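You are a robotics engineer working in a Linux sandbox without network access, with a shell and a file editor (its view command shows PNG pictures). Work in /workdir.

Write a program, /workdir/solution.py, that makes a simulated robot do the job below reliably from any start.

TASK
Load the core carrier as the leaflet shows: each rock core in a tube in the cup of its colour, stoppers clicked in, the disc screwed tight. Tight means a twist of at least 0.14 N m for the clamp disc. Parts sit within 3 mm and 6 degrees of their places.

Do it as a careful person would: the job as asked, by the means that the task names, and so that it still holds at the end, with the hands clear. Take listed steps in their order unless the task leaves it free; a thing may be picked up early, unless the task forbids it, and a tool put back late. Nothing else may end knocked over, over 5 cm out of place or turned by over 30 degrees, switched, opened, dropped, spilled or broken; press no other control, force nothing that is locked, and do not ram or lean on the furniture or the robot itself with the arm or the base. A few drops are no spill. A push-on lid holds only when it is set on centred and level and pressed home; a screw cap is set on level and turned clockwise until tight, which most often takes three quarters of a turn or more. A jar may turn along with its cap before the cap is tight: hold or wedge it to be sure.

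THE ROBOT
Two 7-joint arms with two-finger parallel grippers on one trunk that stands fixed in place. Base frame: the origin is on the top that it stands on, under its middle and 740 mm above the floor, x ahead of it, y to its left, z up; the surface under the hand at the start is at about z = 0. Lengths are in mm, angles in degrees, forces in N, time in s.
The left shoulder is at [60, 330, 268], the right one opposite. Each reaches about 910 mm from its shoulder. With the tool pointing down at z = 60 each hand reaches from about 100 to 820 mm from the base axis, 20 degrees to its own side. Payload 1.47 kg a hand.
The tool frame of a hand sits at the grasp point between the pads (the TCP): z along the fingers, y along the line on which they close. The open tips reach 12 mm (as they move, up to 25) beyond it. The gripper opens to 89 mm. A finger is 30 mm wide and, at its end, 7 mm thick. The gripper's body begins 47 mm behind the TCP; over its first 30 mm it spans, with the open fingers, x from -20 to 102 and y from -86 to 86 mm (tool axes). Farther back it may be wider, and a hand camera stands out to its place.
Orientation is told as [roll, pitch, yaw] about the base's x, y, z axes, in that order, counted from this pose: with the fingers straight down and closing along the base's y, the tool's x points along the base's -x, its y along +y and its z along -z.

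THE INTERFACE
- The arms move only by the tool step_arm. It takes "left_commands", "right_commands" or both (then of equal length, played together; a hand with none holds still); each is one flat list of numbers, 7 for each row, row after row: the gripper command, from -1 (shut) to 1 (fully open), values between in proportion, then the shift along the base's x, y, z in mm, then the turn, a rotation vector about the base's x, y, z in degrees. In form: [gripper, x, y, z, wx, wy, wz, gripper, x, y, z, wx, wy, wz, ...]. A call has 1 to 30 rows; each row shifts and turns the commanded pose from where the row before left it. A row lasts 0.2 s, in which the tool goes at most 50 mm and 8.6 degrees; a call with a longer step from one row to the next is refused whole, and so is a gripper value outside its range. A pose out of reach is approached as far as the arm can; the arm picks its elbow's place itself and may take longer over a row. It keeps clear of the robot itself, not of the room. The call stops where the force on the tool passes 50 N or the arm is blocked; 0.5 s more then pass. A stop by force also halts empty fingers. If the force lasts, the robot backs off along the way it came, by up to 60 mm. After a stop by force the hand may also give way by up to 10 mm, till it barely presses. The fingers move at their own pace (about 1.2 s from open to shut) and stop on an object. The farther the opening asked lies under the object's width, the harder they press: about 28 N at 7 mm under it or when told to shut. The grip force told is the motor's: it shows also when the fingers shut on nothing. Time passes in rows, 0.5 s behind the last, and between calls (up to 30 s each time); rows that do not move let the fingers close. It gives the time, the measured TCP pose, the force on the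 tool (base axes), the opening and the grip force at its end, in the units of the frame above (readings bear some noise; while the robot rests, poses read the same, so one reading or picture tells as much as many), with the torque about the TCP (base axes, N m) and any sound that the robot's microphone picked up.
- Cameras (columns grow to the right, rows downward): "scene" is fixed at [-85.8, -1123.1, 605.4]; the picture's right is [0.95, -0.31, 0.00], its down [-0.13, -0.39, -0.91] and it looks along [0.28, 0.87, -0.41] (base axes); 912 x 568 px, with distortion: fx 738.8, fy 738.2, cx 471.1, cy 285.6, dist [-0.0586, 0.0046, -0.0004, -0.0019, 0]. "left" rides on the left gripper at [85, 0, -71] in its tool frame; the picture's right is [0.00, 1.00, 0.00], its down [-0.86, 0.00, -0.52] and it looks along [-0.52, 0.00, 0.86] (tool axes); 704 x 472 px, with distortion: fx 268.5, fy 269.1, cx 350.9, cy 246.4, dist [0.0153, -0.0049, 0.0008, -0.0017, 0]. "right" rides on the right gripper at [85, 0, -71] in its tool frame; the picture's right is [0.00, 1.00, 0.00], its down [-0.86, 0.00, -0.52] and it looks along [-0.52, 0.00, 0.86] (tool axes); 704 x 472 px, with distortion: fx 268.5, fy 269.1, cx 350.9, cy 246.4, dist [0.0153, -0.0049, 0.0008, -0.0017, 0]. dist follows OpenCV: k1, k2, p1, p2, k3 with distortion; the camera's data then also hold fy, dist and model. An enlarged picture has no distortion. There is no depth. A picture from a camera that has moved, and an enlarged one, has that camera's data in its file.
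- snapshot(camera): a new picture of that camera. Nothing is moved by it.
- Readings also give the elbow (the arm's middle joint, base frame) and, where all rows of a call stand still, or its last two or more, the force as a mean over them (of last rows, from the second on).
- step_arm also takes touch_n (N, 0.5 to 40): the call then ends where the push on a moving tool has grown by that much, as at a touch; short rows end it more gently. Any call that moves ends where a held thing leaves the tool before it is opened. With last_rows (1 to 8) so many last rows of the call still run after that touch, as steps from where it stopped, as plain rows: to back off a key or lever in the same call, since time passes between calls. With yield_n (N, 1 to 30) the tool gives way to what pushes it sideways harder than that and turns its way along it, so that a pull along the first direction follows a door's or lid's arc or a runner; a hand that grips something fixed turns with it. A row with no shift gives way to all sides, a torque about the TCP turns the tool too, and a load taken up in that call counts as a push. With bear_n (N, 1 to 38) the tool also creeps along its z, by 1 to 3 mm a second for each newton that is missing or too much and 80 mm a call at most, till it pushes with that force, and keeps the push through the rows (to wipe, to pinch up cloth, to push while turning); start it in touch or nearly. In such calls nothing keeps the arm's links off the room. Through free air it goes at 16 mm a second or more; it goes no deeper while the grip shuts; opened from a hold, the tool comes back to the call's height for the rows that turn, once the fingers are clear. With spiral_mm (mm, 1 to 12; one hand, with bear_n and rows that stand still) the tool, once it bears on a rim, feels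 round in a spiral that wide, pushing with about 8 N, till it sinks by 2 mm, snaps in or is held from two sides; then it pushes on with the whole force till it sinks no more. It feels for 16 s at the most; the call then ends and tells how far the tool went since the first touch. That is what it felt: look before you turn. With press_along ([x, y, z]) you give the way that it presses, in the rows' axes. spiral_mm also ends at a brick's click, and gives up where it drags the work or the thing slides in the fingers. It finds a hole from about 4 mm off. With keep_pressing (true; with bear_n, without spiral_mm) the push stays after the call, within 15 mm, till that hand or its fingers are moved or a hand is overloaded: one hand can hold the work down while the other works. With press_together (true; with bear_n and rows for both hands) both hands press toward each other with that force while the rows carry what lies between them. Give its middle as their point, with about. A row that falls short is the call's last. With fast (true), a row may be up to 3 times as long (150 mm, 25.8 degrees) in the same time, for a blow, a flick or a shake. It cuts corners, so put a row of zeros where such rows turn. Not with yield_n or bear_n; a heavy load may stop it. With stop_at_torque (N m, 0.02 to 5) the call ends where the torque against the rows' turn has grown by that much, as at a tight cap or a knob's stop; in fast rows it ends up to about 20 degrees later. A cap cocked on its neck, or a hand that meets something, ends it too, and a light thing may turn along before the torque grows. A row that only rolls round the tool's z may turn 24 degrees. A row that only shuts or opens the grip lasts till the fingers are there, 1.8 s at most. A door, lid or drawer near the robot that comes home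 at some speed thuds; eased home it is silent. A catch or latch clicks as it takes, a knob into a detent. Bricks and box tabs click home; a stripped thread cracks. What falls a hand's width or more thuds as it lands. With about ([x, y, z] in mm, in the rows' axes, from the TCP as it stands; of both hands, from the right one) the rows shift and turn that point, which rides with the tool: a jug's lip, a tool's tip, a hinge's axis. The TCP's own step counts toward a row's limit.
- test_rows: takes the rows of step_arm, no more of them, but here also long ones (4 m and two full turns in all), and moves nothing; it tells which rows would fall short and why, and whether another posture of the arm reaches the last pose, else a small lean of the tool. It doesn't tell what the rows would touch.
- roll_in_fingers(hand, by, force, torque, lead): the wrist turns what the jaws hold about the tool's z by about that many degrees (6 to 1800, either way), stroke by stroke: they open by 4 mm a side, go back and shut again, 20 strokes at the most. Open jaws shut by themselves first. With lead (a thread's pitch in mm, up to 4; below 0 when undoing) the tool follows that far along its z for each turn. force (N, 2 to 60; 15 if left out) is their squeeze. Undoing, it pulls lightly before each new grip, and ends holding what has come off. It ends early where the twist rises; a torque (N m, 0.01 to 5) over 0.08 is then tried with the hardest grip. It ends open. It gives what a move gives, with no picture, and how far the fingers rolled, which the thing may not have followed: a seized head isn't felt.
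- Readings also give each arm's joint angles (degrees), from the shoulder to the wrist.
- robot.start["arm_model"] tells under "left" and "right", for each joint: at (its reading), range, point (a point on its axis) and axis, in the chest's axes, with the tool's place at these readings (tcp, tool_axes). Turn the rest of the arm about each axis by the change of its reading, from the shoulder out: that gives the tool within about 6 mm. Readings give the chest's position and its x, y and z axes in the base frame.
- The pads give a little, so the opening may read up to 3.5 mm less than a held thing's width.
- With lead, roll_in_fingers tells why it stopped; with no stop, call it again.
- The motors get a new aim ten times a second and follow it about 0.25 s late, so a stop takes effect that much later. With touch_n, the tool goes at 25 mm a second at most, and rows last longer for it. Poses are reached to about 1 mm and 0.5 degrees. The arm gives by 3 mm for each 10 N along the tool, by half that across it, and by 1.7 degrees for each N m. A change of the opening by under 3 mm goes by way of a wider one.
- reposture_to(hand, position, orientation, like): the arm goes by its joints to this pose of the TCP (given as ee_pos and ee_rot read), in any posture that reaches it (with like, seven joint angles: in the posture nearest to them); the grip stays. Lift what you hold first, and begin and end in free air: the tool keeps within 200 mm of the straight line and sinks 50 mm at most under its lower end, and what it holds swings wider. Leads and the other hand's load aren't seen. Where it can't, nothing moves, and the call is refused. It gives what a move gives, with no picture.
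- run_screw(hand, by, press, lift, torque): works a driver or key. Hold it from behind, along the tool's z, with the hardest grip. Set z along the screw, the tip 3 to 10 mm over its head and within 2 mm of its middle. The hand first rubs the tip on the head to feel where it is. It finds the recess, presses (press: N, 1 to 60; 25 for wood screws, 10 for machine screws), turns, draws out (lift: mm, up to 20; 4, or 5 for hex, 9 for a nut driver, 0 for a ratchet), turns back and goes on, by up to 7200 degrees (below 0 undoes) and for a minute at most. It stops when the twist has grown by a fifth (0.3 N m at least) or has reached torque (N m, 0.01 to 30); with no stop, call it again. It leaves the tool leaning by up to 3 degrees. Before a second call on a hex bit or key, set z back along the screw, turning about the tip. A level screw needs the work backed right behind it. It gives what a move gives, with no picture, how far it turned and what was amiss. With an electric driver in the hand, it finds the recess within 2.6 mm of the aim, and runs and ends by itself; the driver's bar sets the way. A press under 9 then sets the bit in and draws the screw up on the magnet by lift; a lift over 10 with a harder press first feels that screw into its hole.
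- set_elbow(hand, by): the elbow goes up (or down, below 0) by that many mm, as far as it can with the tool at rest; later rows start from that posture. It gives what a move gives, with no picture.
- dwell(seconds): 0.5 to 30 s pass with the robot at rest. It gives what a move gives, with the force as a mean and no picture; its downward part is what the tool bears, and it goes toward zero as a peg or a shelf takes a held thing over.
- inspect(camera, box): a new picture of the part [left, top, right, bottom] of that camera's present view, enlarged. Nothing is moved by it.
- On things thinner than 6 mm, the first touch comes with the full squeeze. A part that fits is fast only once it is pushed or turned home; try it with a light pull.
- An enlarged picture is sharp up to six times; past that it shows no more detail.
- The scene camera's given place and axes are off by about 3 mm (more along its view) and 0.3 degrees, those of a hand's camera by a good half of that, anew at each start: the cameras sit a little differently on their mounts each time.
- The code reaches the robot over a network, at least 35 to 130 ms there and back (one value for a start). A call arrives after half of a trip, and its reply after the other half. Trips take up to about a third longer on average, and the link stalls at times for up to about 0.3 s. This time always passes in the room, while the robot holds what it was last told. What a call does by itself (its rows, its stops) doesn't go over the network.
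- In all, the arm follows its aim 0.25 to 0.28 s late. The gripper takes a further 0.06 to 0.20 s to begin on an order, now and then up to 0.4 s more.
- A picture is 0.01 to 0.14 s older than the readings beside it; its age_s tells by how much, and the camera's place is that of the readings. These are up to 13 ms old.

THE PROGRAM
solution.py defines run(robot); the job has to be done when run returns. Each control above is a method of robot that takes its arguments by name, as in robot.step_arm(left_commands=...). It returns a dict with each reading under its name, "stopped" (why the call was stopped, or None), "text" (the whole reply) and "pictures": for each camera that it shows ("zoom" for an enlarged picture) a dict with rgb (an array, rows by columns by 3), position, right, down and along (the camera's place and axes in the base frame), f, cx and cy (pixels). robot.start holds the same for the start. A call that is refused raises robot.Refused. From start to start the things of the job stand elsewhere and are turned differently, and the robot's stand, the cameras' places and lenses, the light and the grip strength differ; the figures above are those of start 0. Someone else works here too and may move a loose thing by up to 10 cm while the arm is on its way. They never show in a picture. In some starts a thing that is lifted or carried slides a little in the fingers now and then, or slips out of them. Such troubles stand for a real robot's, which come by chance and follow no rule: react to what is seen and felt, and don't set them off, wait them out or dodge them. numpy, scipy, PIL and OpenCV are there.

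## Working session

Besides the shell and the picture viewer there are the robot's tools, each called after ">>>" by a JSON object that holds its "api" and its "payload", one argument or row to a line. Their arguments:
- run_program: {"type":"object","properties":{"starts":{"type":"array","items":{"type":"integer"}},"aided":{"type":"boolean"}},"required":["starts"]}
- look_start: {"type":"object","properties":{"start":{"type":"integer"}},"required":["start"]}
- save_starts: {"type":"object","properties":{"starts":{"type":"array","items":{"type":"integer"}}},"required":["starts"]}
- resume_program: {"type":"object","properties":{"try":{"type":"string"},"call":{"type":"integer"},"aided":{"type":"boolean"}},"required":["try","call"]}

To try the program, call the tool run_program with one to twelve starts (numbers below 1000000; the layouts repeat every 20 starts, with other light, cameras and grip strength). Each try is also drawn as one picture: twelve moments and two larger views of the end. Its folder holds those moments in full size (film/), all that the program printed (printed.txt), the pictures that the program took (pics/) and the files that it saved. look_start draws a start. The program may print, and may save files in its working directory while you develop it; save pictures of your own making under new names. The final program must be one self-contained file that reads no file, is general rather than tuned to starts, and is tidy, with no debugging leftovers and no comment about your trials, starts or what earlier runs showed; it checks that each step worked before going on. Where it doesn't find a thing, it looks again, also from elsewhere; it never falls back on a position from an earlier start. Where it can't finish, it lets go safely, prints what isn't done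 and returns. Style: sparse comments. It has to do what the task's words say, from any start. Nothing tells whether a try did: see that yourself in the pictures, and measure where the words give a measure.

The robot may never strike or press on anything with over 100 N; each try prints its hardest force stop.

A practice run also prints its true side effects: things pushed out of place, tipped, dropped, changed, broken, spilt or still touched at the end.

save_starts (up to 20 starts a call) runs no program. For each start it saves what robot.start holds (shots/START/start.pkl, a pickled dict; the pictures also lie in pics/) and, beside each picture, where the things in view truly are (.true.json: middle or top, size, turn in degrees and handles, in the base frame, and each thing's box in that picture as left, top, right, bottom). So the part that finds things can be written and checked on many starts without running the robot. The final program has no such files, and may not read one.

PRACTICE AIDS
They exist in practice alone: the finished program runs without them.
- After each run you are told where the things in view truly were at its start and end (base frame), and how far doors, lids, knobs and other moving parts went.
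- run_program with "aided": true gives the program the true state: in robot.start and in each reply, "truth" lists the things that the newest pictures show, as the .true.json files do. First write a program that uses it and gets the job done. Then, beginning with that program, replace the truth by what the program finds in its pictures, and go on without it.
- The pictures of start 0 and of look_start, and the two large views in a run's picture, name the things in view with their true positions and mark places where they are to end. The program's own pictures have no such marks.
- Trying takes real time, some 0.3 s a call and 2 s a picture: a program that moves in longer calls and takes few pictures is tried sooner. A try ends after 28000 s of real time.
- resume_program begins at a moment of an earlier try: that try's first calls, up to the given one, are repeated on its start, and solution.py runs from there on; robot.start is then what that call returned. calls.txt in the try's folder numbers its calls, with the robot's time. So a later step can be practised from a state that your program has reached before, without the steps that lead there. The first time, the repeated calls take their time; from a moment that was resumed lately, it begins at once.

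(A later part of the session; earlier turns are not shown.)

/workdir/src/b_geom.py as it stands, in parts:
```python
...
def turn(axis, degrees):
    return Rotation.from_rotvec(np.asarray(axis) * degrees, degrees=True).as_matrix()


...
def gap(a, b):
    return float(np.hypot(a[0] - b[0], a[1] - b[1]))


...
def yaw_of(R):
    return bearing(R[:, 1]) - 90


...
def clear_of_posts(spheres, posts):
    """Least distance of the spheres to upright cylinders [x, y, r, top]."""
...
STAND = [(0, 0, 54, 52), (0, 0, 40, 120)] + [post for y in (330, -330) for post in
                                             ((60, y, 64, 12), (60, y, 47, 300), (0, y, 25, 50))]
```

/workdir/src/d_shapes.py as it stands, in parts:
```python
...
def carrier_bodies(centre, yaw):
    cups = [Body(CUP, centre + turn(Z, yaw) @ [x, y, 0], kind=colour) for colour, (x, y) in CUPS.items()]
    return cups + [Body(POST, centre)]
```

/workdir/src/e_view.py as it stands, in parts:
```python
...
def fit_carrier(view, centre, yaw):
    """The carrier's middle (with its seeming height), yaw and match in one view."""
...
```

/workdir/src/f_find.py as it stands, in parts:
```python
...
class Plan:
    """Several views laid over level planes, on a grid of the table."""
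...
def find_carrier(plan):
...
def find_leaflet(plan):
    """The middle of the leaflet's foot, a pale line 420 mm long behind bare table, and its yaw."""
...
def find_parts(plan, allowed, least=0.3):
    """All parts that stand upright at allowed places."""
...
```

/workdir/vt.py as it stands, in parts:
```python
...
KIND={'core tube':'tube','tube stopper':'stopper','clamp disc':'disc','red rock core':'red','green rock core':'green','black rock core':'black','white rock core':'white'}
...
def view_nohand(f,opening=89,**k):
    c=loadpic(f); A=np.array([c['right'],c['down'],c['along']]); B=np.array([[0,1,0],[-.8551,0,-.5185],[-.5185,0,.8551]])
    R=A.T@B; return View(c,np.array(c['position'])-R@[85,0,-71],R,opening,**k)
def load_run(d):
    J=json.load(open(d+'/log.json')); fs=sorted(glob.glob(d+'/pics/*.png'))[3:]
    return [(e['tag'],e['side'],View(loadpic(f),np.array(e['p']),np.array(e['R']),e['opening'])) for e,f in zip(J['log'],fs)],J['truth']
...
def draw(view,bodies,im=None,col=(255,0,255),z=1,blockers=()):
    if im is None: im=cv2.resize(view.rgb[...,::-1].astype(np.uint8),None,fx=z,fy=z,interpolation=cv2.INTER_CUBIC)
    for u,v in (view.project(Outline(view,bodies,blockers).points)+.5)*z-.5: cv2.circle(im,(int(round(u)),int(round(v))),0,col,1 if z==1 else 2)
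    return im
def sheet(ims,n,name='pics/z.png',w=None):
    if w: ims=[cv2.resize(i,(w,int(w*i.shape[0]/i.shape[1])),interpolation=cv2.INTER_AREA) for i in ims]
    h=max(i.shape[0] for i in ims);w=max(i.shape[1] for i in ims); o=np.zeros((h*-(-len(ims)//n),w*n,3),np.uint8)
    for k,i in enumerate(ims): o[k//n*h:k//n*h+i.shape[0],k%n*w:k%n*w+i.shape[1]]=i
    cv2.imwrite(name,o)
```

```bash
cd /workdir && cat vt.py t1.py ex_data.py exlib.py; cat all_truth.txt | head -60
```

```text
import json,glob,sys,time,os
exec(''.join(open(f).read() for f in sorted(glob.glob('src/[a-f]_*.py'))))
np.set_printoptions(precision=2,suppress=True,linewidth=160)
KIND={'core tube':'tube','tube stopper':'stopper','clamp disc':'disc','red rock core':'red','green rock core':'green','black rock core':'black','white rock core':'white'}
def loadpic(f):
    c=json.load(open(f[:-4]+'.json')); c['rgb']=cv2.imread(f)[...,::-1]; return c
def view_nohand(f,opening=89,**k):
    c=loadpic(f); A=np.array([c['right'],c['down'],c['along']]); B=np.array([[0,1,0],[-.8551,0,-.5185],[-.5185,0,.8551]])
    R=A.T@B; return View(c,np.array(c['position'])-R@[85,0,-71],R,opening,**k)
def load_run(d):
    J=json.load(open(d+'/log.json')); fs=sorted(glob.glob(d+'/pics/*.png'))[3:]
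    return [(e['tag'],e['side'],View(loadpic(f),np.array(e['p']),np.array(e['R']),e['opening'])) for e,f in zip(J['log'],fs)],J['truth']
PAL=np.array([[40,0,40],[200,140,90],[220,220,220],[0,0,0],[0,180,0],[0,0,220],[0,140,255],[0,230,230],[255,0,255]],np.uint8)
def draw(view,bodies,im=None,col=(255,0,255),z=1,blockers=()):
    if im is None: im=cv2.resize(view.rgb[...,::-1].astype(np.uint8),None,fx=z,fy=z,interpolation=cv2.INTER_CUBIC)
    for u,v in (view.project(Outline(view,bodies,blockers).points)+.5)*z-.5: cv2.circle(im,(int(round(u)),int(round(v))),0,col,1 if z==1 else 2)
    return im
def sheet(ims,n,name='pics/z.png',w=None):
    if w: ims=[cv2.resize(i,(w,int(w*i.shape[0]/i.shape[1])),interpolation=cv2.INTER_AREA) for i in ims]
    h=max(i.shape[0] for i in ims);w=max(i.shape[1] for i in ims); o=np.zeros((h*-(-len(ims)//n),w*n,3),np.uint8)
    for k,i in enumerate(ims): o[k//n*h:k//n*h+i.shape[0],k%n*w:k%n*w+i.shape[1]]=i
    cv2.imwrite(name,o)
from vt import *
for d in sorted(glob.glob('runs/008_start*')):
    if not os.path.exists(d+'/log.json'): continue
    V,T=load_run(d); t0=time.time()
    plan=Plan([v for t,s,v in V if t=='survey'],(-90,-640),(640,660))
    c=find_carrier(plan); print(d,c,time.time()-t0); lf=find_leaflet(plan); print(lf,[(t['centre'],t['yaw']) for t in T if 'leaf' in t['name']],time.time()-t0)
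    ok=lambda p: max(abs(p-c[0])[:2])>60 and clear_of_posts(np.array([[*p,0]]),STAND)>5
    P=find_parts(plan,ok,0.1); print(time.time()-t0)
    for b in P:
        m=min(T,key=lambda t:gap(t['centre'],b.origin)); print('  ',b.kind,b.origin[:2],round(b.score,2),KIND.get(m['name']),round(gap(m['centre'],b.origin),1))
sheet([PAL[v.labels] for t,s,v in V if t!='calib'],4,w=470)

import json
class Rig:
    def __init__(self,robot):
        self.robot=robot; self.state=dict(robot.start)
        self.arms=[Arm(self,'left'),Arm(self,'right')]
    def call(self,name,**k):
        r=getattr(self.robot,name)(**k)
        if 'left_ee_pos' in r: self.state=r
        return r
def euler(R): return [float(v) for v in Rotation.from_matrix(R@DOWN).as_euler('xyz',degrees=True)]
def run(robot):
    rig=Rig(robot); L,Rr=rig.arms; log=[]; truth={}
    def note(r):
        for t in r.get('truth',[]) if isinstance(r.get('truth'),list) else r.get('truth',{}).get('things',[]):
            truth[(t['name'],round(t['yaw']/3),round(t['centre'][0]/9),round(t['centre'][1]/9))]=t
    note(robot.start)
    def shot(a,tag,box=None):
        r=robot.inspect(camera=a.side,box=box) if box else robot.snapshot(camera=a.side)
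        note(r); log.append(dict(tag=tag,side=a.side,p=list(a.pos),R=a.R.tolist(),opening=a.opening,truth=r.get('truth')))
    def go(a,p,R): a.follow(swing(a,(a.pos,a.R),(np.array(p,float),R),True)); a.rest()
    def park(a):
        go(a,at_height(a.shoulder+330*heading(45*a.sign),300),tool(65*a.sign))
    for a in sorted(rig.arms,key=lambda a:-a.sign*a.pos[1]):
        a.go(at_height(a.pos,330)); park(a)
        q=a.upright_posture(a.pos,a.R)
        rig.call('reposture_to',hand=a.side,position=list(map(float,a.pos)),orientation=euler(a.R),like=list(map(float,q)))
    lf=[t for t in truth.values() if 'leaflet' in t['name']][0]
    c=np.array(lf['centre'])-290*heading(lf['yaw']+90)
    for a in rig.arms:
        s=a.sign
        for (x,y,z,yaw,lean) in [(400,350,290,25,0),(370,310,260,20,35),(400,110,290,0,0),(330,100,260,0,35)]:
            go(a,(x,s*y,z),tool(s*yaw,lean)); shot(a,'survey')
        for tw in (-110,0,110):
            R=tool(a.azimuth(c)+180+s*tw)
            try:
                p=at_height(c,140)-15*R[:,0]
                poses=swing(a,(a.pos,a.R),(p,R),True)
                if not a.in_reach(poses): print('skip',a.side,tw,a.why); continue
                go(a,p,R); shot(a,'calib',[251,130,451,264])
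            except Trouble as e: print(e)
        done=set()
        for t in list(truth.values()):
            p=np.array(t['centre'])
            if t['name'] in done or 'leaflet' in t['name'] or p[0]<230 or p[0]>c[0]+140 or (p[1]-c[1])*s<0 or gap(p,a.shoulder)<270 or len(done)>=3: continue
            done.add(t['name'])
            try:
                a.go(at_height(a.pos,160)); R=tool(a.azimuth(p)+180-s*120); a.grip=0
                go(a,at_height(p,160),R); go(a,at_height(p,135 if gap(p,c)<130 else 110),R); shot(a,'hover')
            except Trouble as e: print(e)
        a.go(at_height(a.pos,200)); park(a)
    json.dump(dict(log=log,truth=list(truth.values())),open('log.json','w'))
import numpy as np, pickle
from scipy.spatial.transform import Rotation as Rot
def E(*a): return Rot.from_euler('xyz',a,degrees=True)
class H:
    def __init__(s,robot,hand):
        s.r=robot;s.h=hand;s.cur=robot.start;s.g=1;s.v=True
    def k(s,n): return s.cur[s.h+'_'+n]
    @property
    def p(s): return np.array(s.k('ee_pos'))
    @property
    def R(s): return E(*s.k('ee_rot'))
    def rows(s,pos,R,n=None,tail=0):
        w=(R*s.R.inv()).as_rotvec(degrees=True); d=np.array(pos)-s.p
        n=n or int(max(np.linalg.norm(d)/40,np.linalg.norm(w)/8))+1
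        return ([s.g]+list(d/n)+list(w/n))*n+[s.g,0,0,0,0,0,0]*tail
    def show(s,tag):
        r=s.cur
        if s.v: print(s.h[0],tag,'->',s.k('ee_pos'),s.k('ee_rot'),'F',s.k('ft_force'),'T',s.k('torque'),s.k('opening'),s.k('gripper_force'),(r['stopped'] or '')[:70],r['time_s'],[l for l in r['text'].split('\n') if not l.startswith(('left','right','chest','time_s','stopped'))] or '')
    def raw(s,rows,tag='raw',**k):
        s.cur=s.r.step_arm(**{s.h+'_commands':[float(x) for x in rows]},**k); s.show(tag); return s.cur
    def go(s,pos,R=E(0,0,0),n=None,tail=0,**k):
        return s.raw(s.rows(pos,R,n,tail),str(np.round(pos,1)),**k)
    def fine(s,pos,R=E(0,0,0)):
        for i in range(4):
            s.go(pos,R)
            if np.linalg.norm(s.p-pos)<.35: break
    def grip(s,w):
        s.g=w/44.5-1
        s.raw([s.g,0,0,0,0,0,0],'grip %s'%w)
    def test(s,pos,R):
        r=s.r.test_rows(**{s.h+'_commands':s.rows(pos,R)})
        print('TEST',s.h,pos,r['text'])
def box_at(pic,P,w):
    M=np.array([pic['right'],pic['down'],pic['along']]); q=M@(np.array(P)-pic['position'])
    u=pic['f']*q[0]/q[2]+pic['cx'];v=pic['f']*q[1]/q[2]+pic['cy']
    return [int(u-w/2),int(v-w/3),int(u+w/2),int(v+w/3)]
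0 [379.0, 98.9, 365.1] [0.0, 0.0, 0.0] [388.6, -251.5, 306.6] [0.0, -0.1, 0.0] [-0.1, 0.0, 268.0] [60.0, 330.0, 0.0] [  -85.8 -1123.1   605.4] 268.5 (472, 704, 3)
    black rock core (265.0, -213.0, 22.0) [20.0, 20.0, 44.0] 125.0 [0.0, 44.0]
    clamp disc (362.0, -305.0, 12.0) [92.0, 92.0, 24.0] 81.0 [0.0, 24.0]
    core carrier leaflet (614.0, -50.0, 133.0) [420.0, 193.0, 265.0] -90.0 [0.0, 265.0]
    core tube (222.0, 67.0, 29.0) [28.0, 28.0, 58.0] -47.0 [0.0, 58.0]
    core tube (242.0, 213.0, 29.0) [28.0, 28.0, 58.0] 106.0 [0.0, 58.0]
    core tube (452.0, 267.0, 29.0) [28.0, 28.0, 58.0] -48.0 [0.0, 58.0]
    core tube (468.0, 37.0, 29.0) [28.0, 28.0, 58.0] 140.0 [0.0, 58.0]
    green rock core (275.0, -129.0, 22.0) [20.0, 20.0, 44.0] 121.0 [0.0, 44.0]
    red rock core (404.0, -4.0, 22.0) [20.0, 20.0, 44.0] 14.0 [0.0, 44.0]
    tube stopper (211.0, 161.0, 10.0) [29.0, 29.0, 19.0] 31.0 [0.0, 19.0]
    tube stopper (223.0, -78.0, 10.0) [29.0, 29.0, 19.0] -105.0 [0.0, 19.0]
    tube stopper (393.0, 56.0, 10.0) [29.0, 29.0, 19.0] -133.0 [0.0, 19.0]
    tube stopper (423.0, -154.0, 10.0) [29.0, 29.0, 19.0] -44.0 [0.0, 19.0]
    white rock core (270.0, -256.0, 22.0) [20.0, 20.0, 44.0] 45.0 [0.0, 44.0]
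1 [463.0, 2.3, 300.3] [0.0, 0.0, 0.0] [505.6, -432.9, 297.2] [0.0, 0.0, 0.0] [0.0, 0.1, 268.0] [60.0, 330.0, 0.0] [ -81.1 -117.8 1079.3] 268.5 (472, 704, 3)
    black rock core (358.0, -170.0, 22.0) [20.0, 20.0, 44.0] -143.0 [0.0, 44.0]
    clamp disc (511.0, -319.0, 12.0) [92.0, 92.0, 24.0] 54.0 [0.0, 24.0]
    core carrier leaflet (604.0, -17.0, 133.0) [420.0, 193.0, 265.0] -89.0 [0.0, 265.0]
    core tube (164.0, -71.0, 29.0) [28.0, 28.0, 58.0] -167.0 [0.0, 58.0]
    core tube (246.0, -3.0, 29.0) [28.0, 28.0, 58.0] 34.0 [0.0, 58.0]
    core tube (413.0, -14.0, 29.0) [28.0, 28.0, 58.0] -92.0 [0.0, 58.0]
    core tube (441.0, -80.0, 29.0) [28.0, 28.0, 58.0] -16.0 [0.0, 58.0]
    green rock core (51.0, -90.0, 22.0) [20.0, 20.0, 44.0] -103.0 [0.0, 44.0]
    red rock core (245.0, -183.0, 22.0) [20.0, 20.0, 44.0] -169.0 [0.0, 44.0]
    tube stopper (89.0, 102.0, 10.0) [29.0, 29.0, 19.0] 41.0 [0.0, 19.0]
    tube stopper (151.0, 0.0, 10.0) [29.0, 29.0, 19.0] -174.0 [0.0, 19.0]
    tube stopper (282.0, 126.0, 10.0) [29.0, 29.0, 19.0] -64.0 [0.0, 19.0]
    tube stopper (458.0, -168.0, 10.0) [29.0, 29.0, 19.0] 141.0 [0.0, 19.0]
    white rock core (402.0, 29.0, 22.0) [20.0, 20.0, 44.0] 111.0 [0.0, 44.0]
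2 [388.7, 47.7, 285.8] [0.0, 0.0, 0.0] [273.4, -668.7, 312.9] [0.0, 0.0, 0.0] [0.0, -0.1, 268.1] [60.0, 330.0, 0.0] [  23.6 -324.3 1126.6] 268.5 (472, 704, 3)
    black rock core (268.0, -162.0, 22.0) [20.0, 20.0, 44.0] 17.0 [0.0, 44.0]
    clamp disc (311.0, -331.0, 12.0) [92.0, 92.0, 24.0] -46.0 [0.0, 24.0]
    core carrier leaflet (614.0, -50.0, 133.0) [420.0, 193.0, 265.0] -90.0 [0.0, 265.0]
    core tube (94.0, 48.0, 29.0) [28.0, 28.0, 58.0] -25.0 [0.0, 58.0]
    core tube (147.0, -96.0, 29.0) [28.0, 28.0, 58.0] -82.0 [0.0, 58.0]
    core tube (368.0, 53.0, 29.0) [28.0, 28.0, 58.0] 104.0 [0.0, 58.0]
    core tube (422.0, 23.0, 29.0) [28.0, 28.0, 58.0] 122.0 [0.0, 58.0]
    green rock core (223.0, -44.0, 22.0) [20.0, 20.0, 44.0] 19.0 [0.0, 44.0]
    red rock core (448.0, -220.0, 22.0) [20.0, 20.0, 44.0] 123.0 [0.0, 44.0]
    tube stopper (268.0, 217.0, 10.0) [29.0, 29.0, 19.0] 138.0 [0.0, 19.0]
    tube stopper (277.0, 48.0, 10.0) [29.0, 29.0, 19.0] -122.0 [0.0, 19.0]
    tube stopper (407.0, 106.0, 10.0) [29.0, 29.0, 19.0] -75.0 [0.0, 19.0]
    tube stopper (485.0, 40.0, 10.0) [29.0, 29.0, 19.0] 100.0 [0.0, 19.0]
    white rock core (448.0, -133.0, 22.0) [20.0, 20.0, 44.0] -72.0 [0.0, 44.0]
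3 [481.7, 120.1, 279.7] [0.0, 0.0, 0.0] [391.4, -246.6, 275.7] [0.0, 0.0, 0.1] [-0.1, -0.1, 267.9] [60.0, 330.0, 0.0] [  14.9  147.7 1029.7] 268.5 (472, 704, 3)
    black rock core (426.0, -235.0, 22.0) [20.0, 20.0, 44.0] 87.0 [0.0, 44.0]
    clamp disc (236.0, -321.0, 12.0) [92.0, 92.0, 24.0] 106.0 [0.0, 24.0]
    core carrier leaflet (564.0, -50.0, 133.0) [420.0, 193.0, 265.0] -90.0 [0.0, 265.0]
    core tube (43.0, -121.0, 29.0) [28.0, 28.0, 58.0] 64.0 [0.0, 58.0]
    core tube (143.0, 175.0, 29.0) [28.0, 28.0, 58.0] -65.0 [0.0, 58.0]
    core tube (230.0, 244.0, 29.0) [28.0, 28.0, 58.0] 25.0 [0.0, 58.0]
    core tube (365.0, 31.0, 29.0) [28.0, 28.0, 58.0] -53.0 [0.0, 58.0]
    green rock core (265.0, -213.0, 22.0) [20.0, 20.0, 44.0] -127.0 [0.0, 44.0]
    red rock core (229.0, -164.0, 22.0) [20.0, 20.0, 44.0] -35.0 [0.0, 44.0]
    tube stopper (190.0, 26.0, 10.0) [29.0, 29.0, 19.0] 40.0 [0.0, 19.0]
    tube stopper (286.0, 173.0, 10.0) [29.0, 29.0, 19.0] -55.0 [0.0, 19.0]
    tube stopper (309.0, 26.0, 10.0) [29.0, 29.0, 19.0] 154.0 [0.0, 19.0]
    tube stopper (451.0, 238.0, 10.0) [29.0, 29.0, 19.0] 176.0 [0.0, 19.0]
    white rock core (358.0, -32.0, 22.0) [20.0, 20.0, 44.0] 125.0 [0.0, 44.0]
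```

View /workdir/start0/pics/000_scene.png

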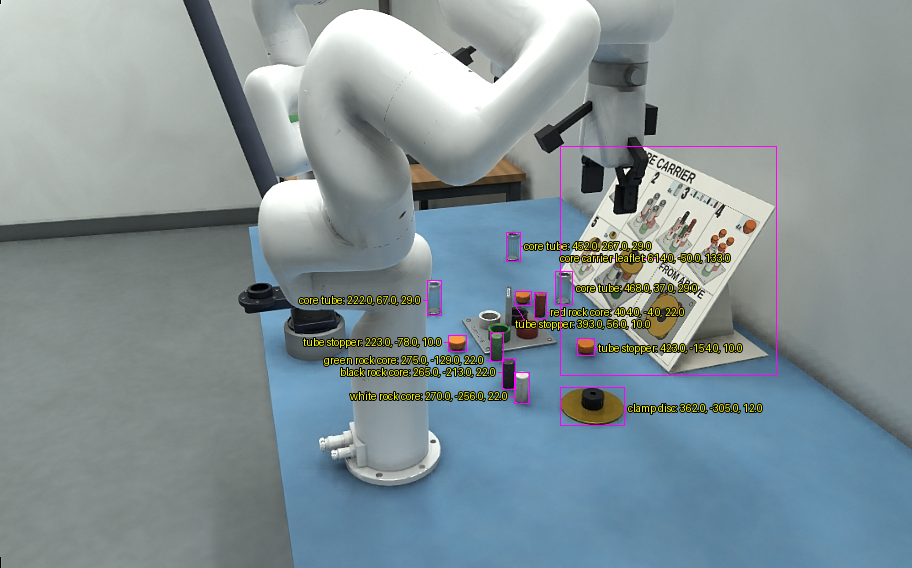

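```bash
cd /workdir && python t1.py 2>&1 | tail -80; ls pics runs/008_start51 runs/008_start51/pics; cat maps.py
```

```text
   tube [530.5 -42. ] 0.14 None 83.9
   white [528.5 -12. ] 0.14 tube 77.9
   white [529.5 130.5] 0.13 tube 111.9
   tube [533.   9.] 0.13 tube 70.8
   white [ 48.5 658. ] 0.12 tube 485.2
   white [526.5 -62.5] 0.12 None 88.4
   black [377.5 658.5] 0.11 tube 398.5
   black [308.5 658.5] 0.1 tube 417.0
   white [ 68.5 658. ] 0.1 tube 477.6
runs/008_start51 (array([325., 250.,   0.]), 0) 0.1041264533996582
(np.float32(0.9896095), array([512.5, 237.5,   0. ]), np.float64(-1.0)) [([606.0, 232.0, 133.0], -91.0)] 0.5917198657989502
1.4803059101104736
   disc [122.5 -46. ] 0.9 disc 0.5
   red [219.  243.5] 0.88 red 1.1
   black [228. 181.] 0.88 black 1.0
   stopper [344. 395.] 0.88 stopper 2.2
   green [445.5 -32.5] 0.82 green 1.6
   stopper [412.5 484.5] 0.81 stopper 2.9
   stopper [372.5 168.5] 0.8 stopper 1.6
   stopper [444. 556.] 0.77 stopper 3.6
   white [ 218.5 -459.5] 0.3 disc 424.4
   black [ 242.5 -458.5] 0.29 disc 429.5
   tube [ -32.  -390.5] 0.25 disc 377.8
   white [ 199. -457.] 0.23 disc 418.0
   black [ 563.5 -457. ] 0.23 green 441.9
   white [524.5  44. ] 0.23 green 108.6
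   white [  33.  -457.5] 0.21 disc 421.2
   black [ 175.5 -457.5] 0.21 disc 414.8
   white [520. 152.] 0.21 tube 110.2
   black [ 534.5 -459. ] 0.2 green 437.1
   white [   8.  -457.5] 0.2 disc 427.3
   white [ 152.  -457.5] 0.19 disc 412.5
   black [ 445. -459.] 0.19 green 428.0
   white [-10. 390.] 0.18 tube 213.2
   white [  -8.5 -388.5] 0.18 disc 366.9
   tube [526.5 314.5] 0.16 None 114.6
   tube [523. 173.] 0.15 None 101.8
   black [ 417. -458.] 0.14 green 428.0
   tube [524.5 276.5] 0.14 None 92.9
   black [ 318. -456.] 0.12 green 443.9
   black [ 370. -458.] 0.11 green 433.7
   white [ -35.  -457.5] 0.11 disc 440.8
   white [ -65.  -456.5] 0.11 disc 451.5
runs/008_start58 (array([275.,   0.,   0.]), 0) 0.1053769588470459
(np.float32(0.9864037), array([440.,  40.,   0.]), np.float64(-3.0)) [([534.0, 37.0, 133.0], -93.0)] 0.6003272533416748
1.6457486152648926
   disc [ 264. -280.] 0.94 disc 3.2
   stopper [285.  -99.5] 0.9 stopper 2.5
   red [ 25.  -92.5] 0.86 red 3.4
   stopper [ 274.  -178.5] 0.86 stopper 2.5
   stopper [243.5 116.5] 0.85 stopper 1.6
   black [  68.  -223.5] 0.84 black 3.4
   green [171.5 -31. ] 0.82 green 1.8
   stopper [ 30. 114.] 0.77 stopper 2.0
   tube [326.5 141. ] 0.63 tube 1.1
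   tube [292.5 249. ] 0.62 tube 3.0
   tube [379.  361.5] 0.61 tube 1.8
   tube [147.5 152.5] 0.5 tube 1.6
   white [ 438.5 -149. ] 0.32 stopper 159.9
   white [444.  -25.5] 0.26 None 109.6
   white [452.5 149. ] 0.25 tube 125.7
   tube [-25. 388.] 0.25 stopper 279.9
   white [464.5 208. ] 0.23 tube 152.5
   tube [ -33. -391.] 0.22 black 198.4
   tube [448.5   2.5] 0.21 None 92.2
   white [449.5 -44. ] 0.2 None 117.1
   white [459.5 116.5] 0.2 None 109.0
   white [  -5.5 -387.5] 0.19 black 182.3
   white [454.5  26.5] 0.18 None 80.2
   white [458. 239.] 0.18 tube 146.5
   white [ -2.  385.5] 0.16 stopper 273.6
   white [ 580.  -162.5] 0.15 None 204.7
   white [ 548.  -170.5] 0.15 None 208.0
   white [450.   75.5] 0.14 None 92.4
   white [578.  232.5] 0.13 None 200.4
   tube [632. 262.] 0.12 None 245.4
   white [ -30.  -347.5] 0.11 black 161.1
   tube [486.  230.5] 0.11 tube 169.7
   tube [453.  185.5] 0.1 tube 133.3
   tube [516.  239.5] 0.1 tube 183.7
pics:
all_left.png
all_right.png
all_scene.png
leaf.png
maps.png
z.png

runs/008_start51:
calls.txt
film
film.png
log.json
pics
printed.txt
solution.py

runs/008_start51/pics:
000_left.json
000_left.png
000_right.json
000_right.png
000_scene.json
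000_scene.png
016_left.json
016_left.png
019_left.json
019_left.png
023_left.json
023_left.png
026_left.json
026_left.png
031_zoom.json
031_zoom.png
036_zoom.json
036_zoom.png
040_zoom.json
040_zoom.png
048_left.json
048_left.png
055_left.json
055_left.png
062_right.json
062_right.png
066_right.json
066_right.png
069_right.json
069_right.png
073_right.json
073_right.png
078_zoom.json
078_zoom.png
082_zoom.json
082_zoom.png
087_zoom.json
087_zoom.png
094_right.json
094_right.png
101_right.json
101_right.png
108_right.json
108_right.png
import json,numpy as np,cv2
W,H=420,330
out=np.full((H*5,W*4,3),255,np.uint8)
col={'core tube':(200,150,0),'tube stopper':(0,128,255),'clamp disc':(0,220,220),'red rock core':(0,0,220),'green rock core':(0,160,0),'black rock core':(0,0,0),'white rock core':(180,180,180)}
allp=[]
for s in range(20):
    th={}
    for c in ['scene','left','right']:
        for t in json.load(open(f'shots/{s}/pics/000_{c}.true.json'))['things']:
            th[(t['name'],tuple(t['centre']))]=t
    im=np.full((H,W,3),255,np.uint8)
    P=lambda x,y:(int(W/2-y*.5),int(H-25-x*.5))
    cv2.circle(im,P(0,0),20,(90,90,90),1)
    for yy in(330,-330): cv2.circle(im,P(60,yy),32,(90,90,90),1)
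    pts=[]
    for (n,c),t in th.items():
        if n in col:
            cv2.circle(im,P(*c[:2]),int(t['size'][0]/4),col[n],-1 if n!='core tube' else 2); pts.append((n,c)); allp.append((n,c))
        else:
            a=np.radians(t['yaw']);u=np.array([np.cos(a),np.sin(a)]);v=np.array([-u[1],u[0]])
            q=[np.array(c[:2])+i*210*u+j*96*v for i,j in[(1,1),(1,-1),(-1,-1),(-1,1)]]
            cv2.polylines(im,[np.array([P(*p) for p in q])],True,(0,0,0),1)
            print(s,c,t['yaw'],end=' ')
    d=min(np.hypot(a[1][0]-b[1][0],a[1][1]-b[1][1]) for a in pts for b in pts if a is not b)
    print(len(pts),'mind',round(d), 'maxx', max(p[1][0] for p in pts))
    cv2.putText(im,str(s),(5,20),0,.7,(0,0,0),2); cv2.rectangle(im,(0,0),(W-1,H-1),(0,0,0))
    out[(s//4)*H:(s//4+1)*H,(s%4)*W:(s%4+1)*W]=im
cv2.imwrite('pics/maps.png',out)
for k in ['tube stopper','core tube','rock','disc']:
    a=np.array([c for n,c in allp if k in n]); print(k,a.min(0),a.max(0), np.hypot(a[:,0],a[:,1]).min())
```

View /workdir/pics/maps.png

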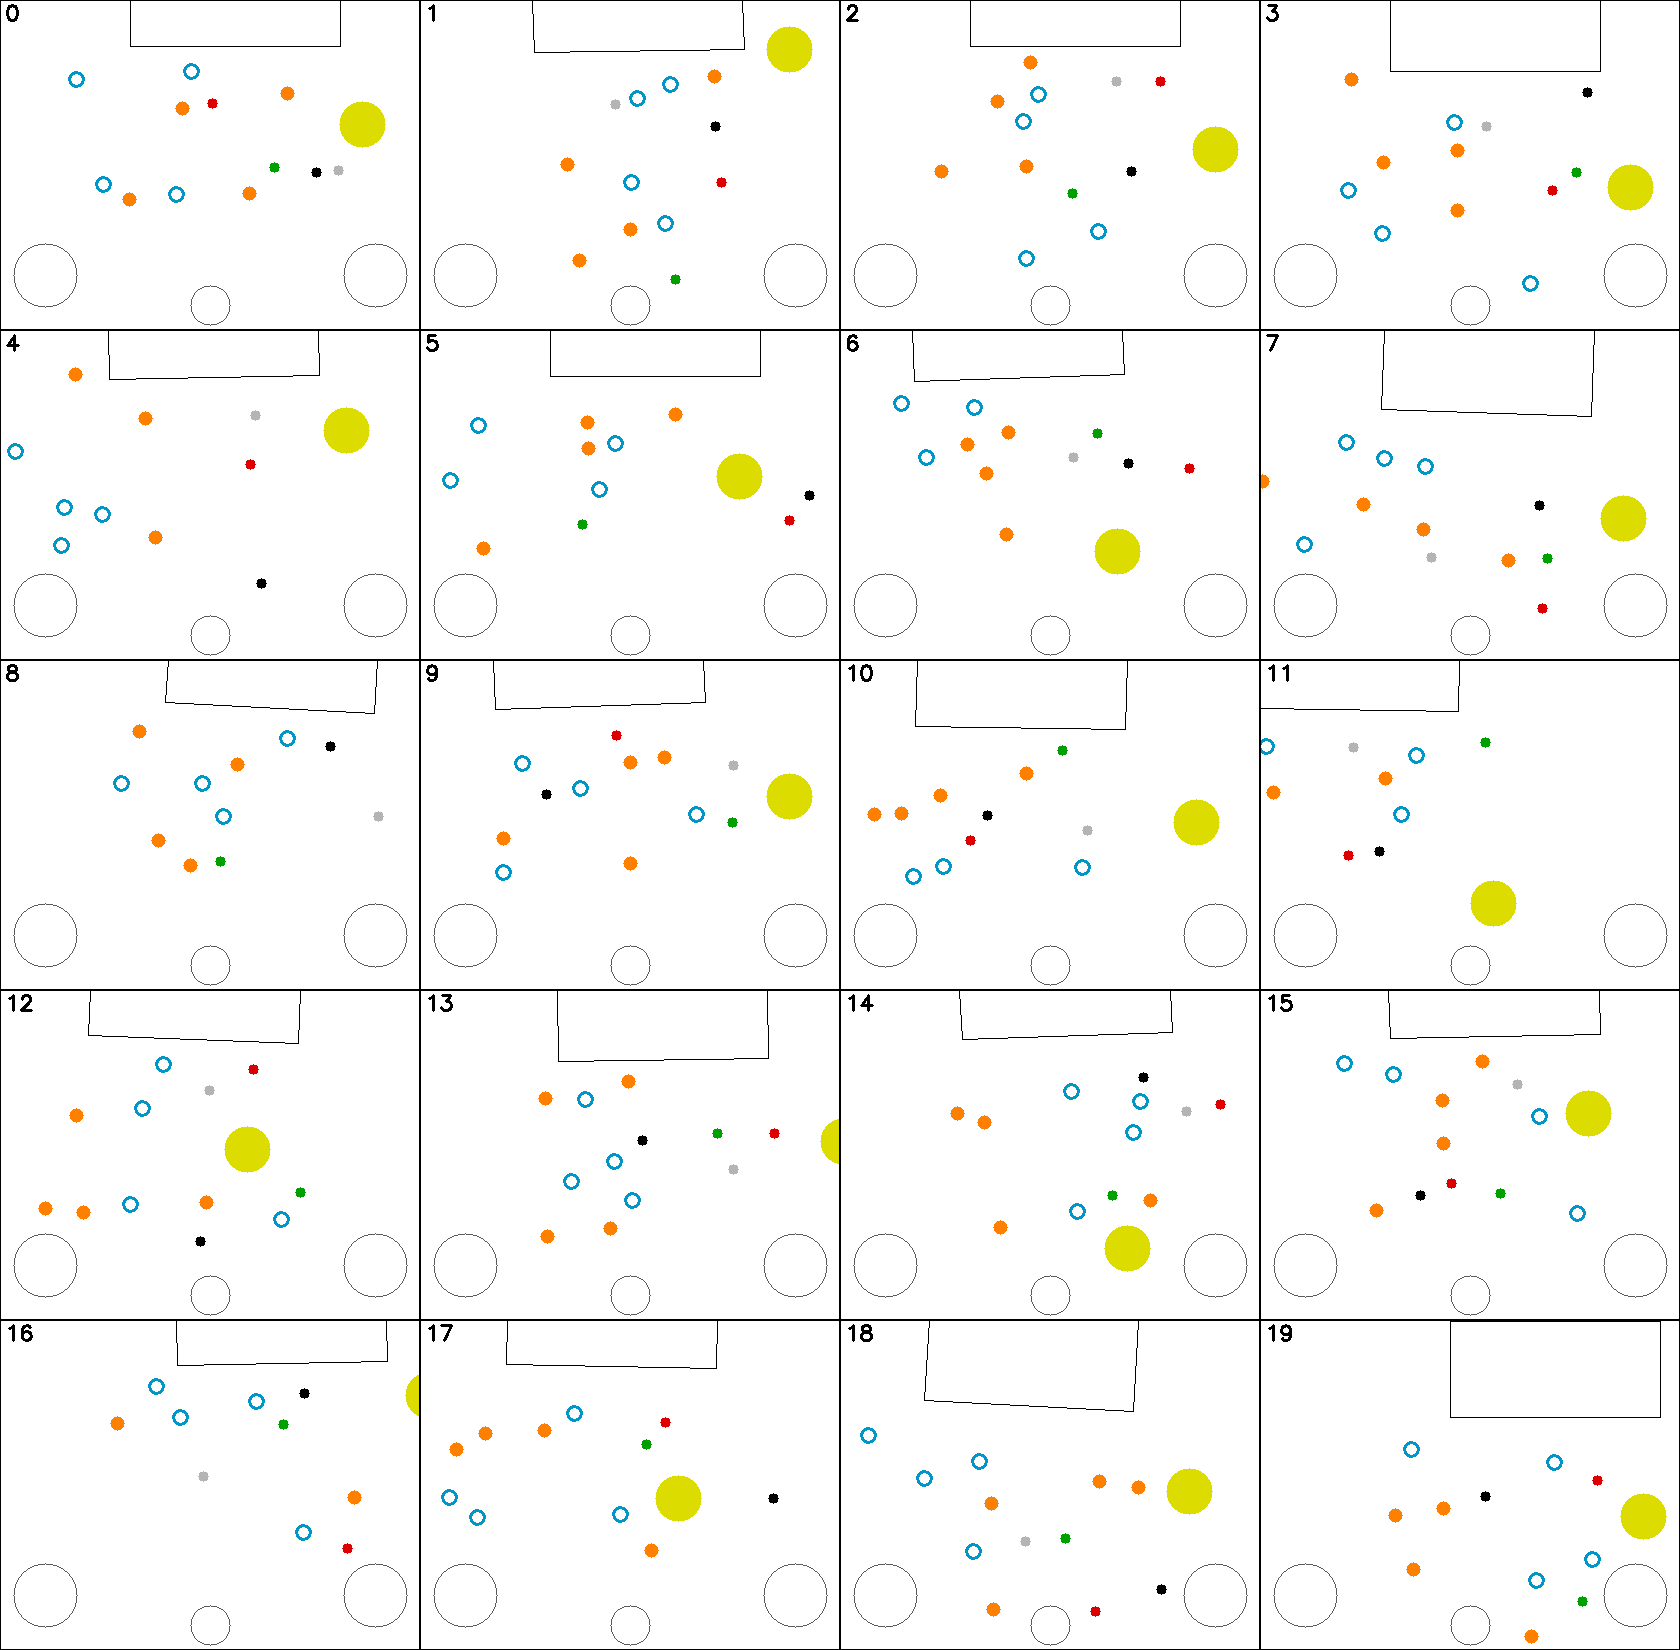

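```bash
cd /workdir && cat > t0.py <<'E'
from vt import *
V,T=load_run('runs/008_start51')
sheet([v.rgb[...,::-1].astype(np.uint8) for t,s,v in V if t=='survey'],3,w=620)
E
python t0.py
```

```text
(no output)
```

View /workdir/pics/z.png

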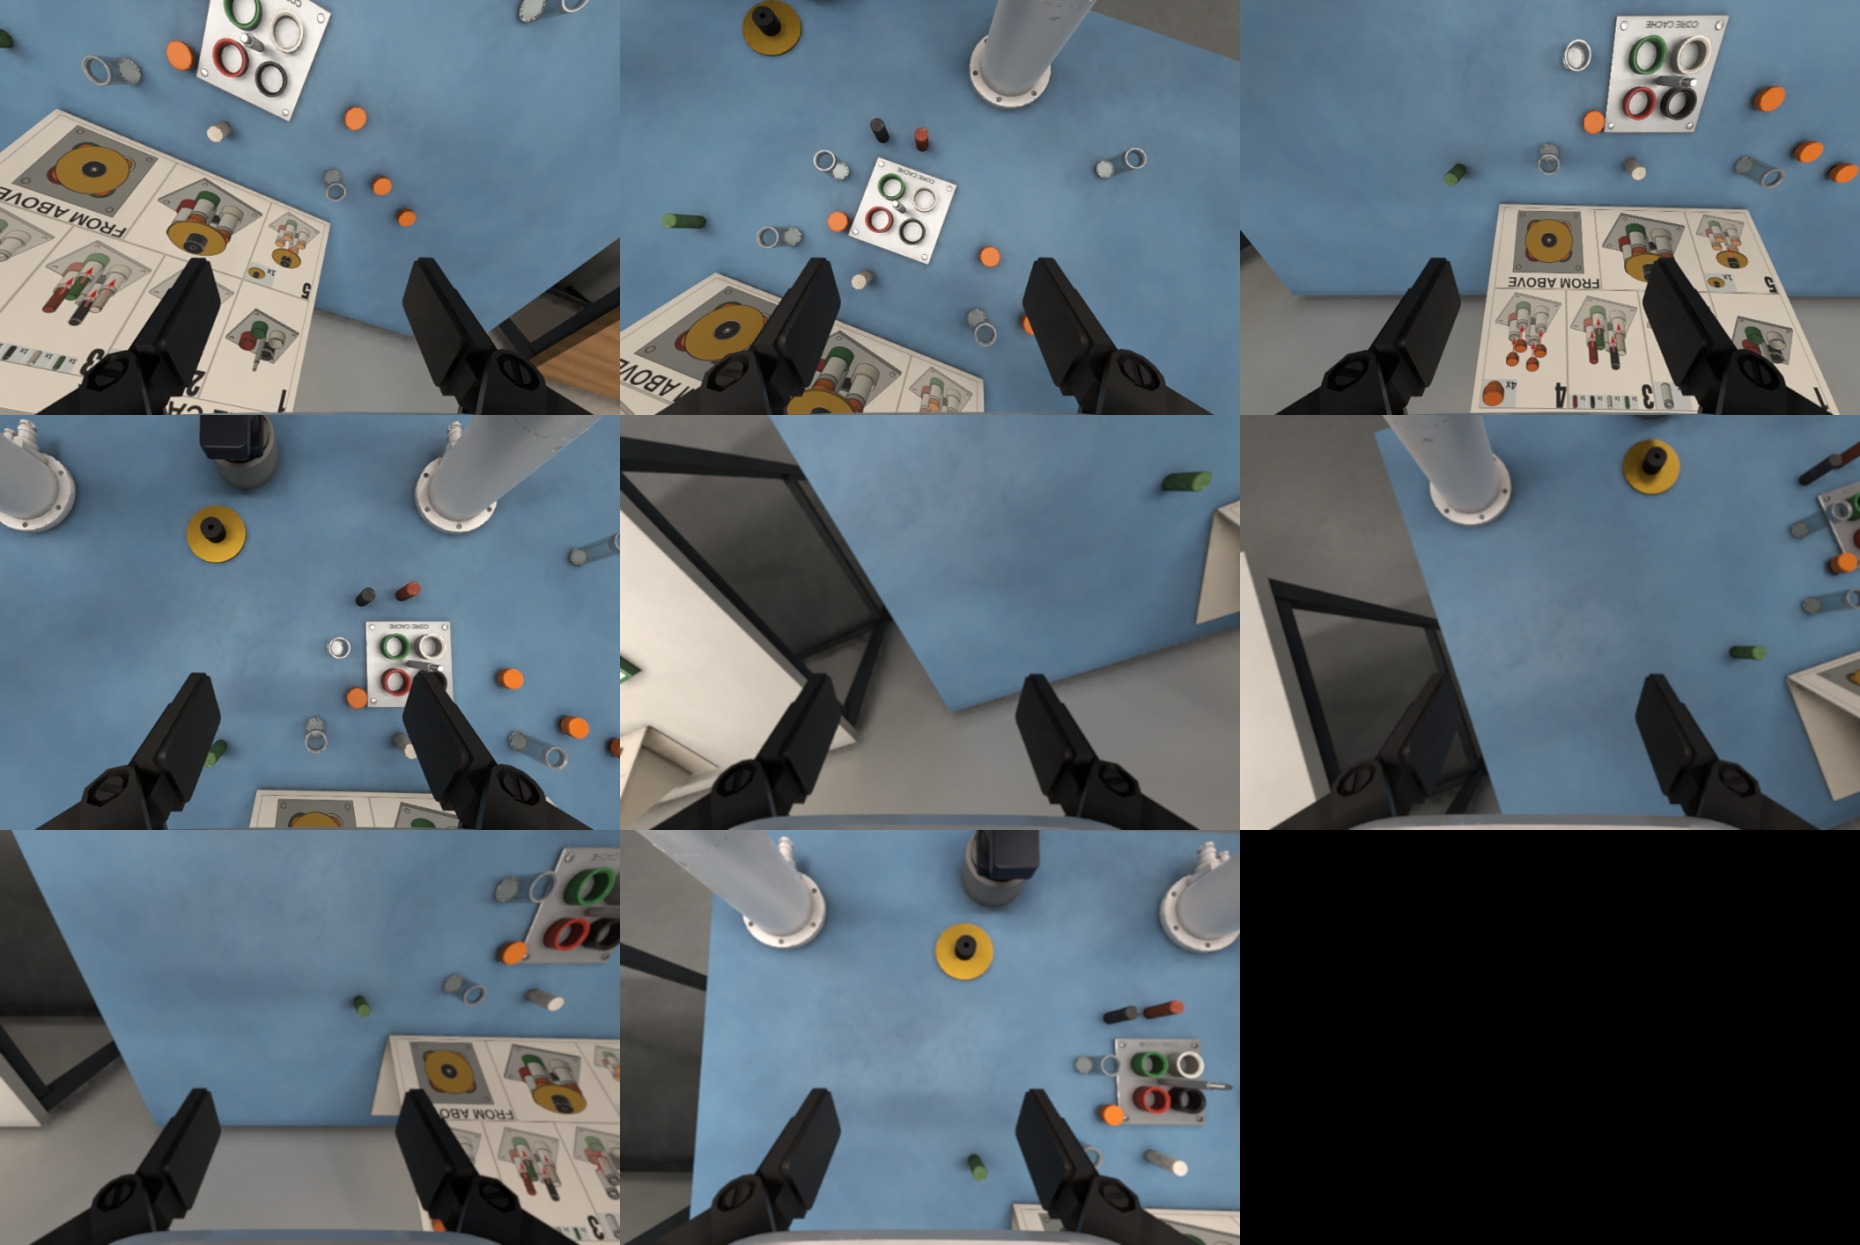

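```bash
cd /workdir && cat > t2.py <<'E'
from vt import *
from scipy import ndimage
for d in sorted(glob.glob('runs/008_start*')):
    if not os.path.exists(d+'/log.json'): continue
    V,T=load_run(d); t0=time.time()
    plan=Plan([v for t,s,v in V if t=='survey'],(-90,-640),(640,660))
    c=find_carrier(plan); lf=find_leaflet(plan)
    bare=plan.bare(); lab,n=ndimage.label(ndimage.binary_opening(bare,iterations=2)); big=lab==np.bincount(lab[lab>0]).argmax()
    hull=cv2.convexHull(plan.grid[big][:,:2].astype(np.float32))
    def ok(p):
        u,v,_=turn(Z,-lf[2])@(p-lf[1]); a,b,_=turn(Z,-c[1])@(p-c[0])
        return cv2.pointPolygonTest(hull,tuple(p[:2]),True)>10 and not(u>-8 and abs(v)<218) and max(abs(a),abs(b))>62 and clear_of_posts(np.array([[*p,0]]),STAND)>8
    P=find_parts(plan,ok,0.1); print(d,time.time()-t0)
    for b in P:
        m=min(T,key=lambda t:gap(t['centre'],b.origin)); print('  ',b.kind,b.origin[:2],round(b.score,2),KIND.get(m['name']),round(gap(m['centre'],b.origin),1))
E
python t2.py | awk 'BEGIN{n=0} /^runs/{n=0} {n++; if(n<=17) print}'
```

```text
runs/008_start40 1.8777079582214355
   disc [ 359. -305.] 0.99 disc 3.0
   stopper [392.5  56.5] 0.9 stopper 0.7
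   stopper [ 420.5 -155. ] 0.88 stopper 2.7
   stopper [210. 161.] 0.85 stopper 1.0
   stopper [221.5 -77.5] 0.84 stopper 1.6
   black [ 261.5 -213.5] 0.84 black 3.5
   red [402.5  -4.5] 0.83 red 1.6
   white [ 266.5 -256.5] 0.78 white 3.5
   green [ 271.5 -129. ] 0.71 green 3.5
   tube [221.5  66.5] 0.6 tube 0.7
   tube [241.  213.5] 0.59 tube 1.1
   tube [452.  267.5] 0.57 tube 0.5
   tube [467.5  37.5] 0.52 tube 0.7
   tube [ -20.5 -385. ] 0.26 white 317.9
   tube [-29.  389.5] 0.21 tube 323.4
   white [ -18.5 -487. ] 0.14 white 369.6
runs/008_start51 1.677259922027588
   disc [122.5 -46. ] 0.9 disc 0.5
   red [219.  243.5] 0.88 red 1.1
   black [228. 181.] 0.88 black 1.0
   stopper [344. 395.] 0.88 stopper 2.2
   green [445.5 -32.5] 0.82 green 1.6
   white [435.5 233. ] 0.81 white 0.5
   stopper [412.5 484.5] 0.81 stopper 2.9
   stopper [372.5 168.5] 0.8 stopper 1.6
   stopper [444. 556.] 0.77 stopper 3.6
   tube [157.5 523.5] 0.61 tube 3.8
   tube [299.5 140. ] 0.61 tube 2.5
   tube [437.5 411. ] 0.59 tube 3.0
   tube [419.  108.5] 0.53 tube 0.5
   tube [ -32.  -390.5] 0.25 disc 377.8
   white [-10. 390.] 0.18 tube 213.2
   white [  -8.5 -388.5] 0.18 disc 366.9
runs/008_start58 1.7842631340026855
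   disc [ 264. -280.] 0.94 disc 3.2
   stopper [285.  -99.5] 0.9 stopper 2.5
   white [166.   47.5] 0.86 white 1.8
   red [ 25.  -92.5] 0.86 red 3.4
   stopper [ 274.  -178.5] 0.86 stopper 2.5
   stopper [243.5 116.5] 0.85 stopper 1.6
   black [  68.  -223.5] 0.84 black 3.4
   green [171.5 -31. ] 0.82 green 1.8
   stopper [ 30. 114.] 0.77 stopper 2.0
   tube [326.5 141. ] 0.63 tube 1.1
   tube [292.5 249. ] 0.62 tube 3.0
   tube [379.  361.5] 0.61 tube 1.8
   tube [147.5 152.5] 0.5 tube 1.6
   tube [-25. 388.] 0.25 stopper 279.9
   tube [ -33. -391.] 0.22 black 198.4
   white [ 632.  -206.5] 0.2 None 262.5
```

```bash
cd /workdir && ls runs/003_start0/pics runs/004_start0/pics runs/005_start0/pics | grep png | tr '\n' ' '; cat > t3.py <<'E'
from vt import *
fs=sorted(glob.glob('runs/003_start0/pics/*zoom.png'))
ims=[]
for f in fs:
    v=view_nohand(f); t0=time.time()
    c,y,m=fit_carrier(v,np.array([324.,-50,0]),0); print(f,v.hand_pos,yaw_of(v.hand_R),c,round(y,2),round(m,2),time.time()-t0)
    ims.append(draw(v,carrier_bodies(c,y),z=2))
sheet(ims[:2],1)
E
python t3.py
```

```text
000_left.png 000_right.png 000_scene.png 016_zoom.png 019_zoom.png 021_zoom.png 023_zoom.png 026_zoom.png 028_zoom.png 032_zoom.png 039_left.png 044_left.png 048_left.png 053_left.png 058_left.png 062_left.png 067_left.png 072_zoom.png 074_zoom.png 076_zoom.png 079_zoom.png 080_zoom.png 000_left.png 000_right.png 000_scene.png 043_zoom.png 049_left.png 050_zoom.png 053_left.png 054_zoom.png 077_zoom.png 083_left.png 084_zoom.png 087_left.png 088_zoom.png 111_zoom.png 117_left.png 118_zoom.png 120_left.png 121_zoom.png 144_zoom.png 152_left.png 153_zoom.png 155_left.png 156_zoom.png 000_left.png 000_right.png 000_scene.png 095_zoom.png 115_zoom.png 181_zoom.png 200_zoom.png 286_zoom.png 288_zoom.png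 304_zoom.png 306_zoom.png 311_zoom.png 314_zoom.png 316_zoom.png 319_zoom.png runs/003_start0/pics/016_zoom.png [321.8  -48.6  147.45] -45.01620584867351 [323.95 -49.36  -1.03] -0.24 0.42 0.21146225929260254
runs/003_start0/pics/019_zoom.png [317.38 -50.84 148.85] -0.12032096010587168 [324.29 -50.2   -0.46] 0.09 0.36 0.2006368637084961
runs/003_start0/pics/021_zoom.png [319.79 -50.55 149.79] 45.0 [324.58 -50.8   -0.56] 0.11 0.41 0.2151336669921875
runs/003_start0/pics/023_zoom.png [320.3  -49.41 148.23] -269.82238365247235 [325.6  -50.43  -0.65] 0.16 0.41 0.2019798755645752
runs/003_start0/pics/026_zoom.png [319.51 -50.31 150.31] -225.06482336876417 [326.79 -50.91   1.04] -0.04 0.41 0.20303869247436523
runs/003_start0/pics/028_zoom.png [320.42 -49.44 148.12] -180.15469822876935 [325.98 -49.33  -0.75] -0.22 0.43 0.19875454902648926
runs/003_start0/pics/032_zoom.png [299.44 -30.13 148.84] 0.022918310582923596 [324.1  -50.34  -1.24] 0.4 0.26 0.17889928817749023
runs/003_start0/pics/072_zoom.png [224.34  67.43 101.83] -0.24064085899335907 [316. -58.   0.] 0.0 0.0 0.02786111831665039
runs/003_start0/pics/074_zoom.png [209.26 162.12  96.64] 0.16615729479470076 [316. -58.   0.] 0.0 0.0 0.028876304626464844
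runs/003_start0/pics/076_zoom.png [240.6  212.56  99.6 ] -0.3609586355002108 [316. -58.   0.] 0.0 0.0 0.029058456420898438
runs/003_start0/pics/079_zoom.png [  -60.99 -1046.18   529.68] -107.87869659584135 [322.36 -65.87   6.03] 0.93 0.44 0.25774145126342773
runs/003_start0/pics/080_zoom.png [  -60.99 -1046.18   529.68] -107.87869659584135 [319.41 -73.29   9.73] -0.33 0.53 0.2756953239440918
```

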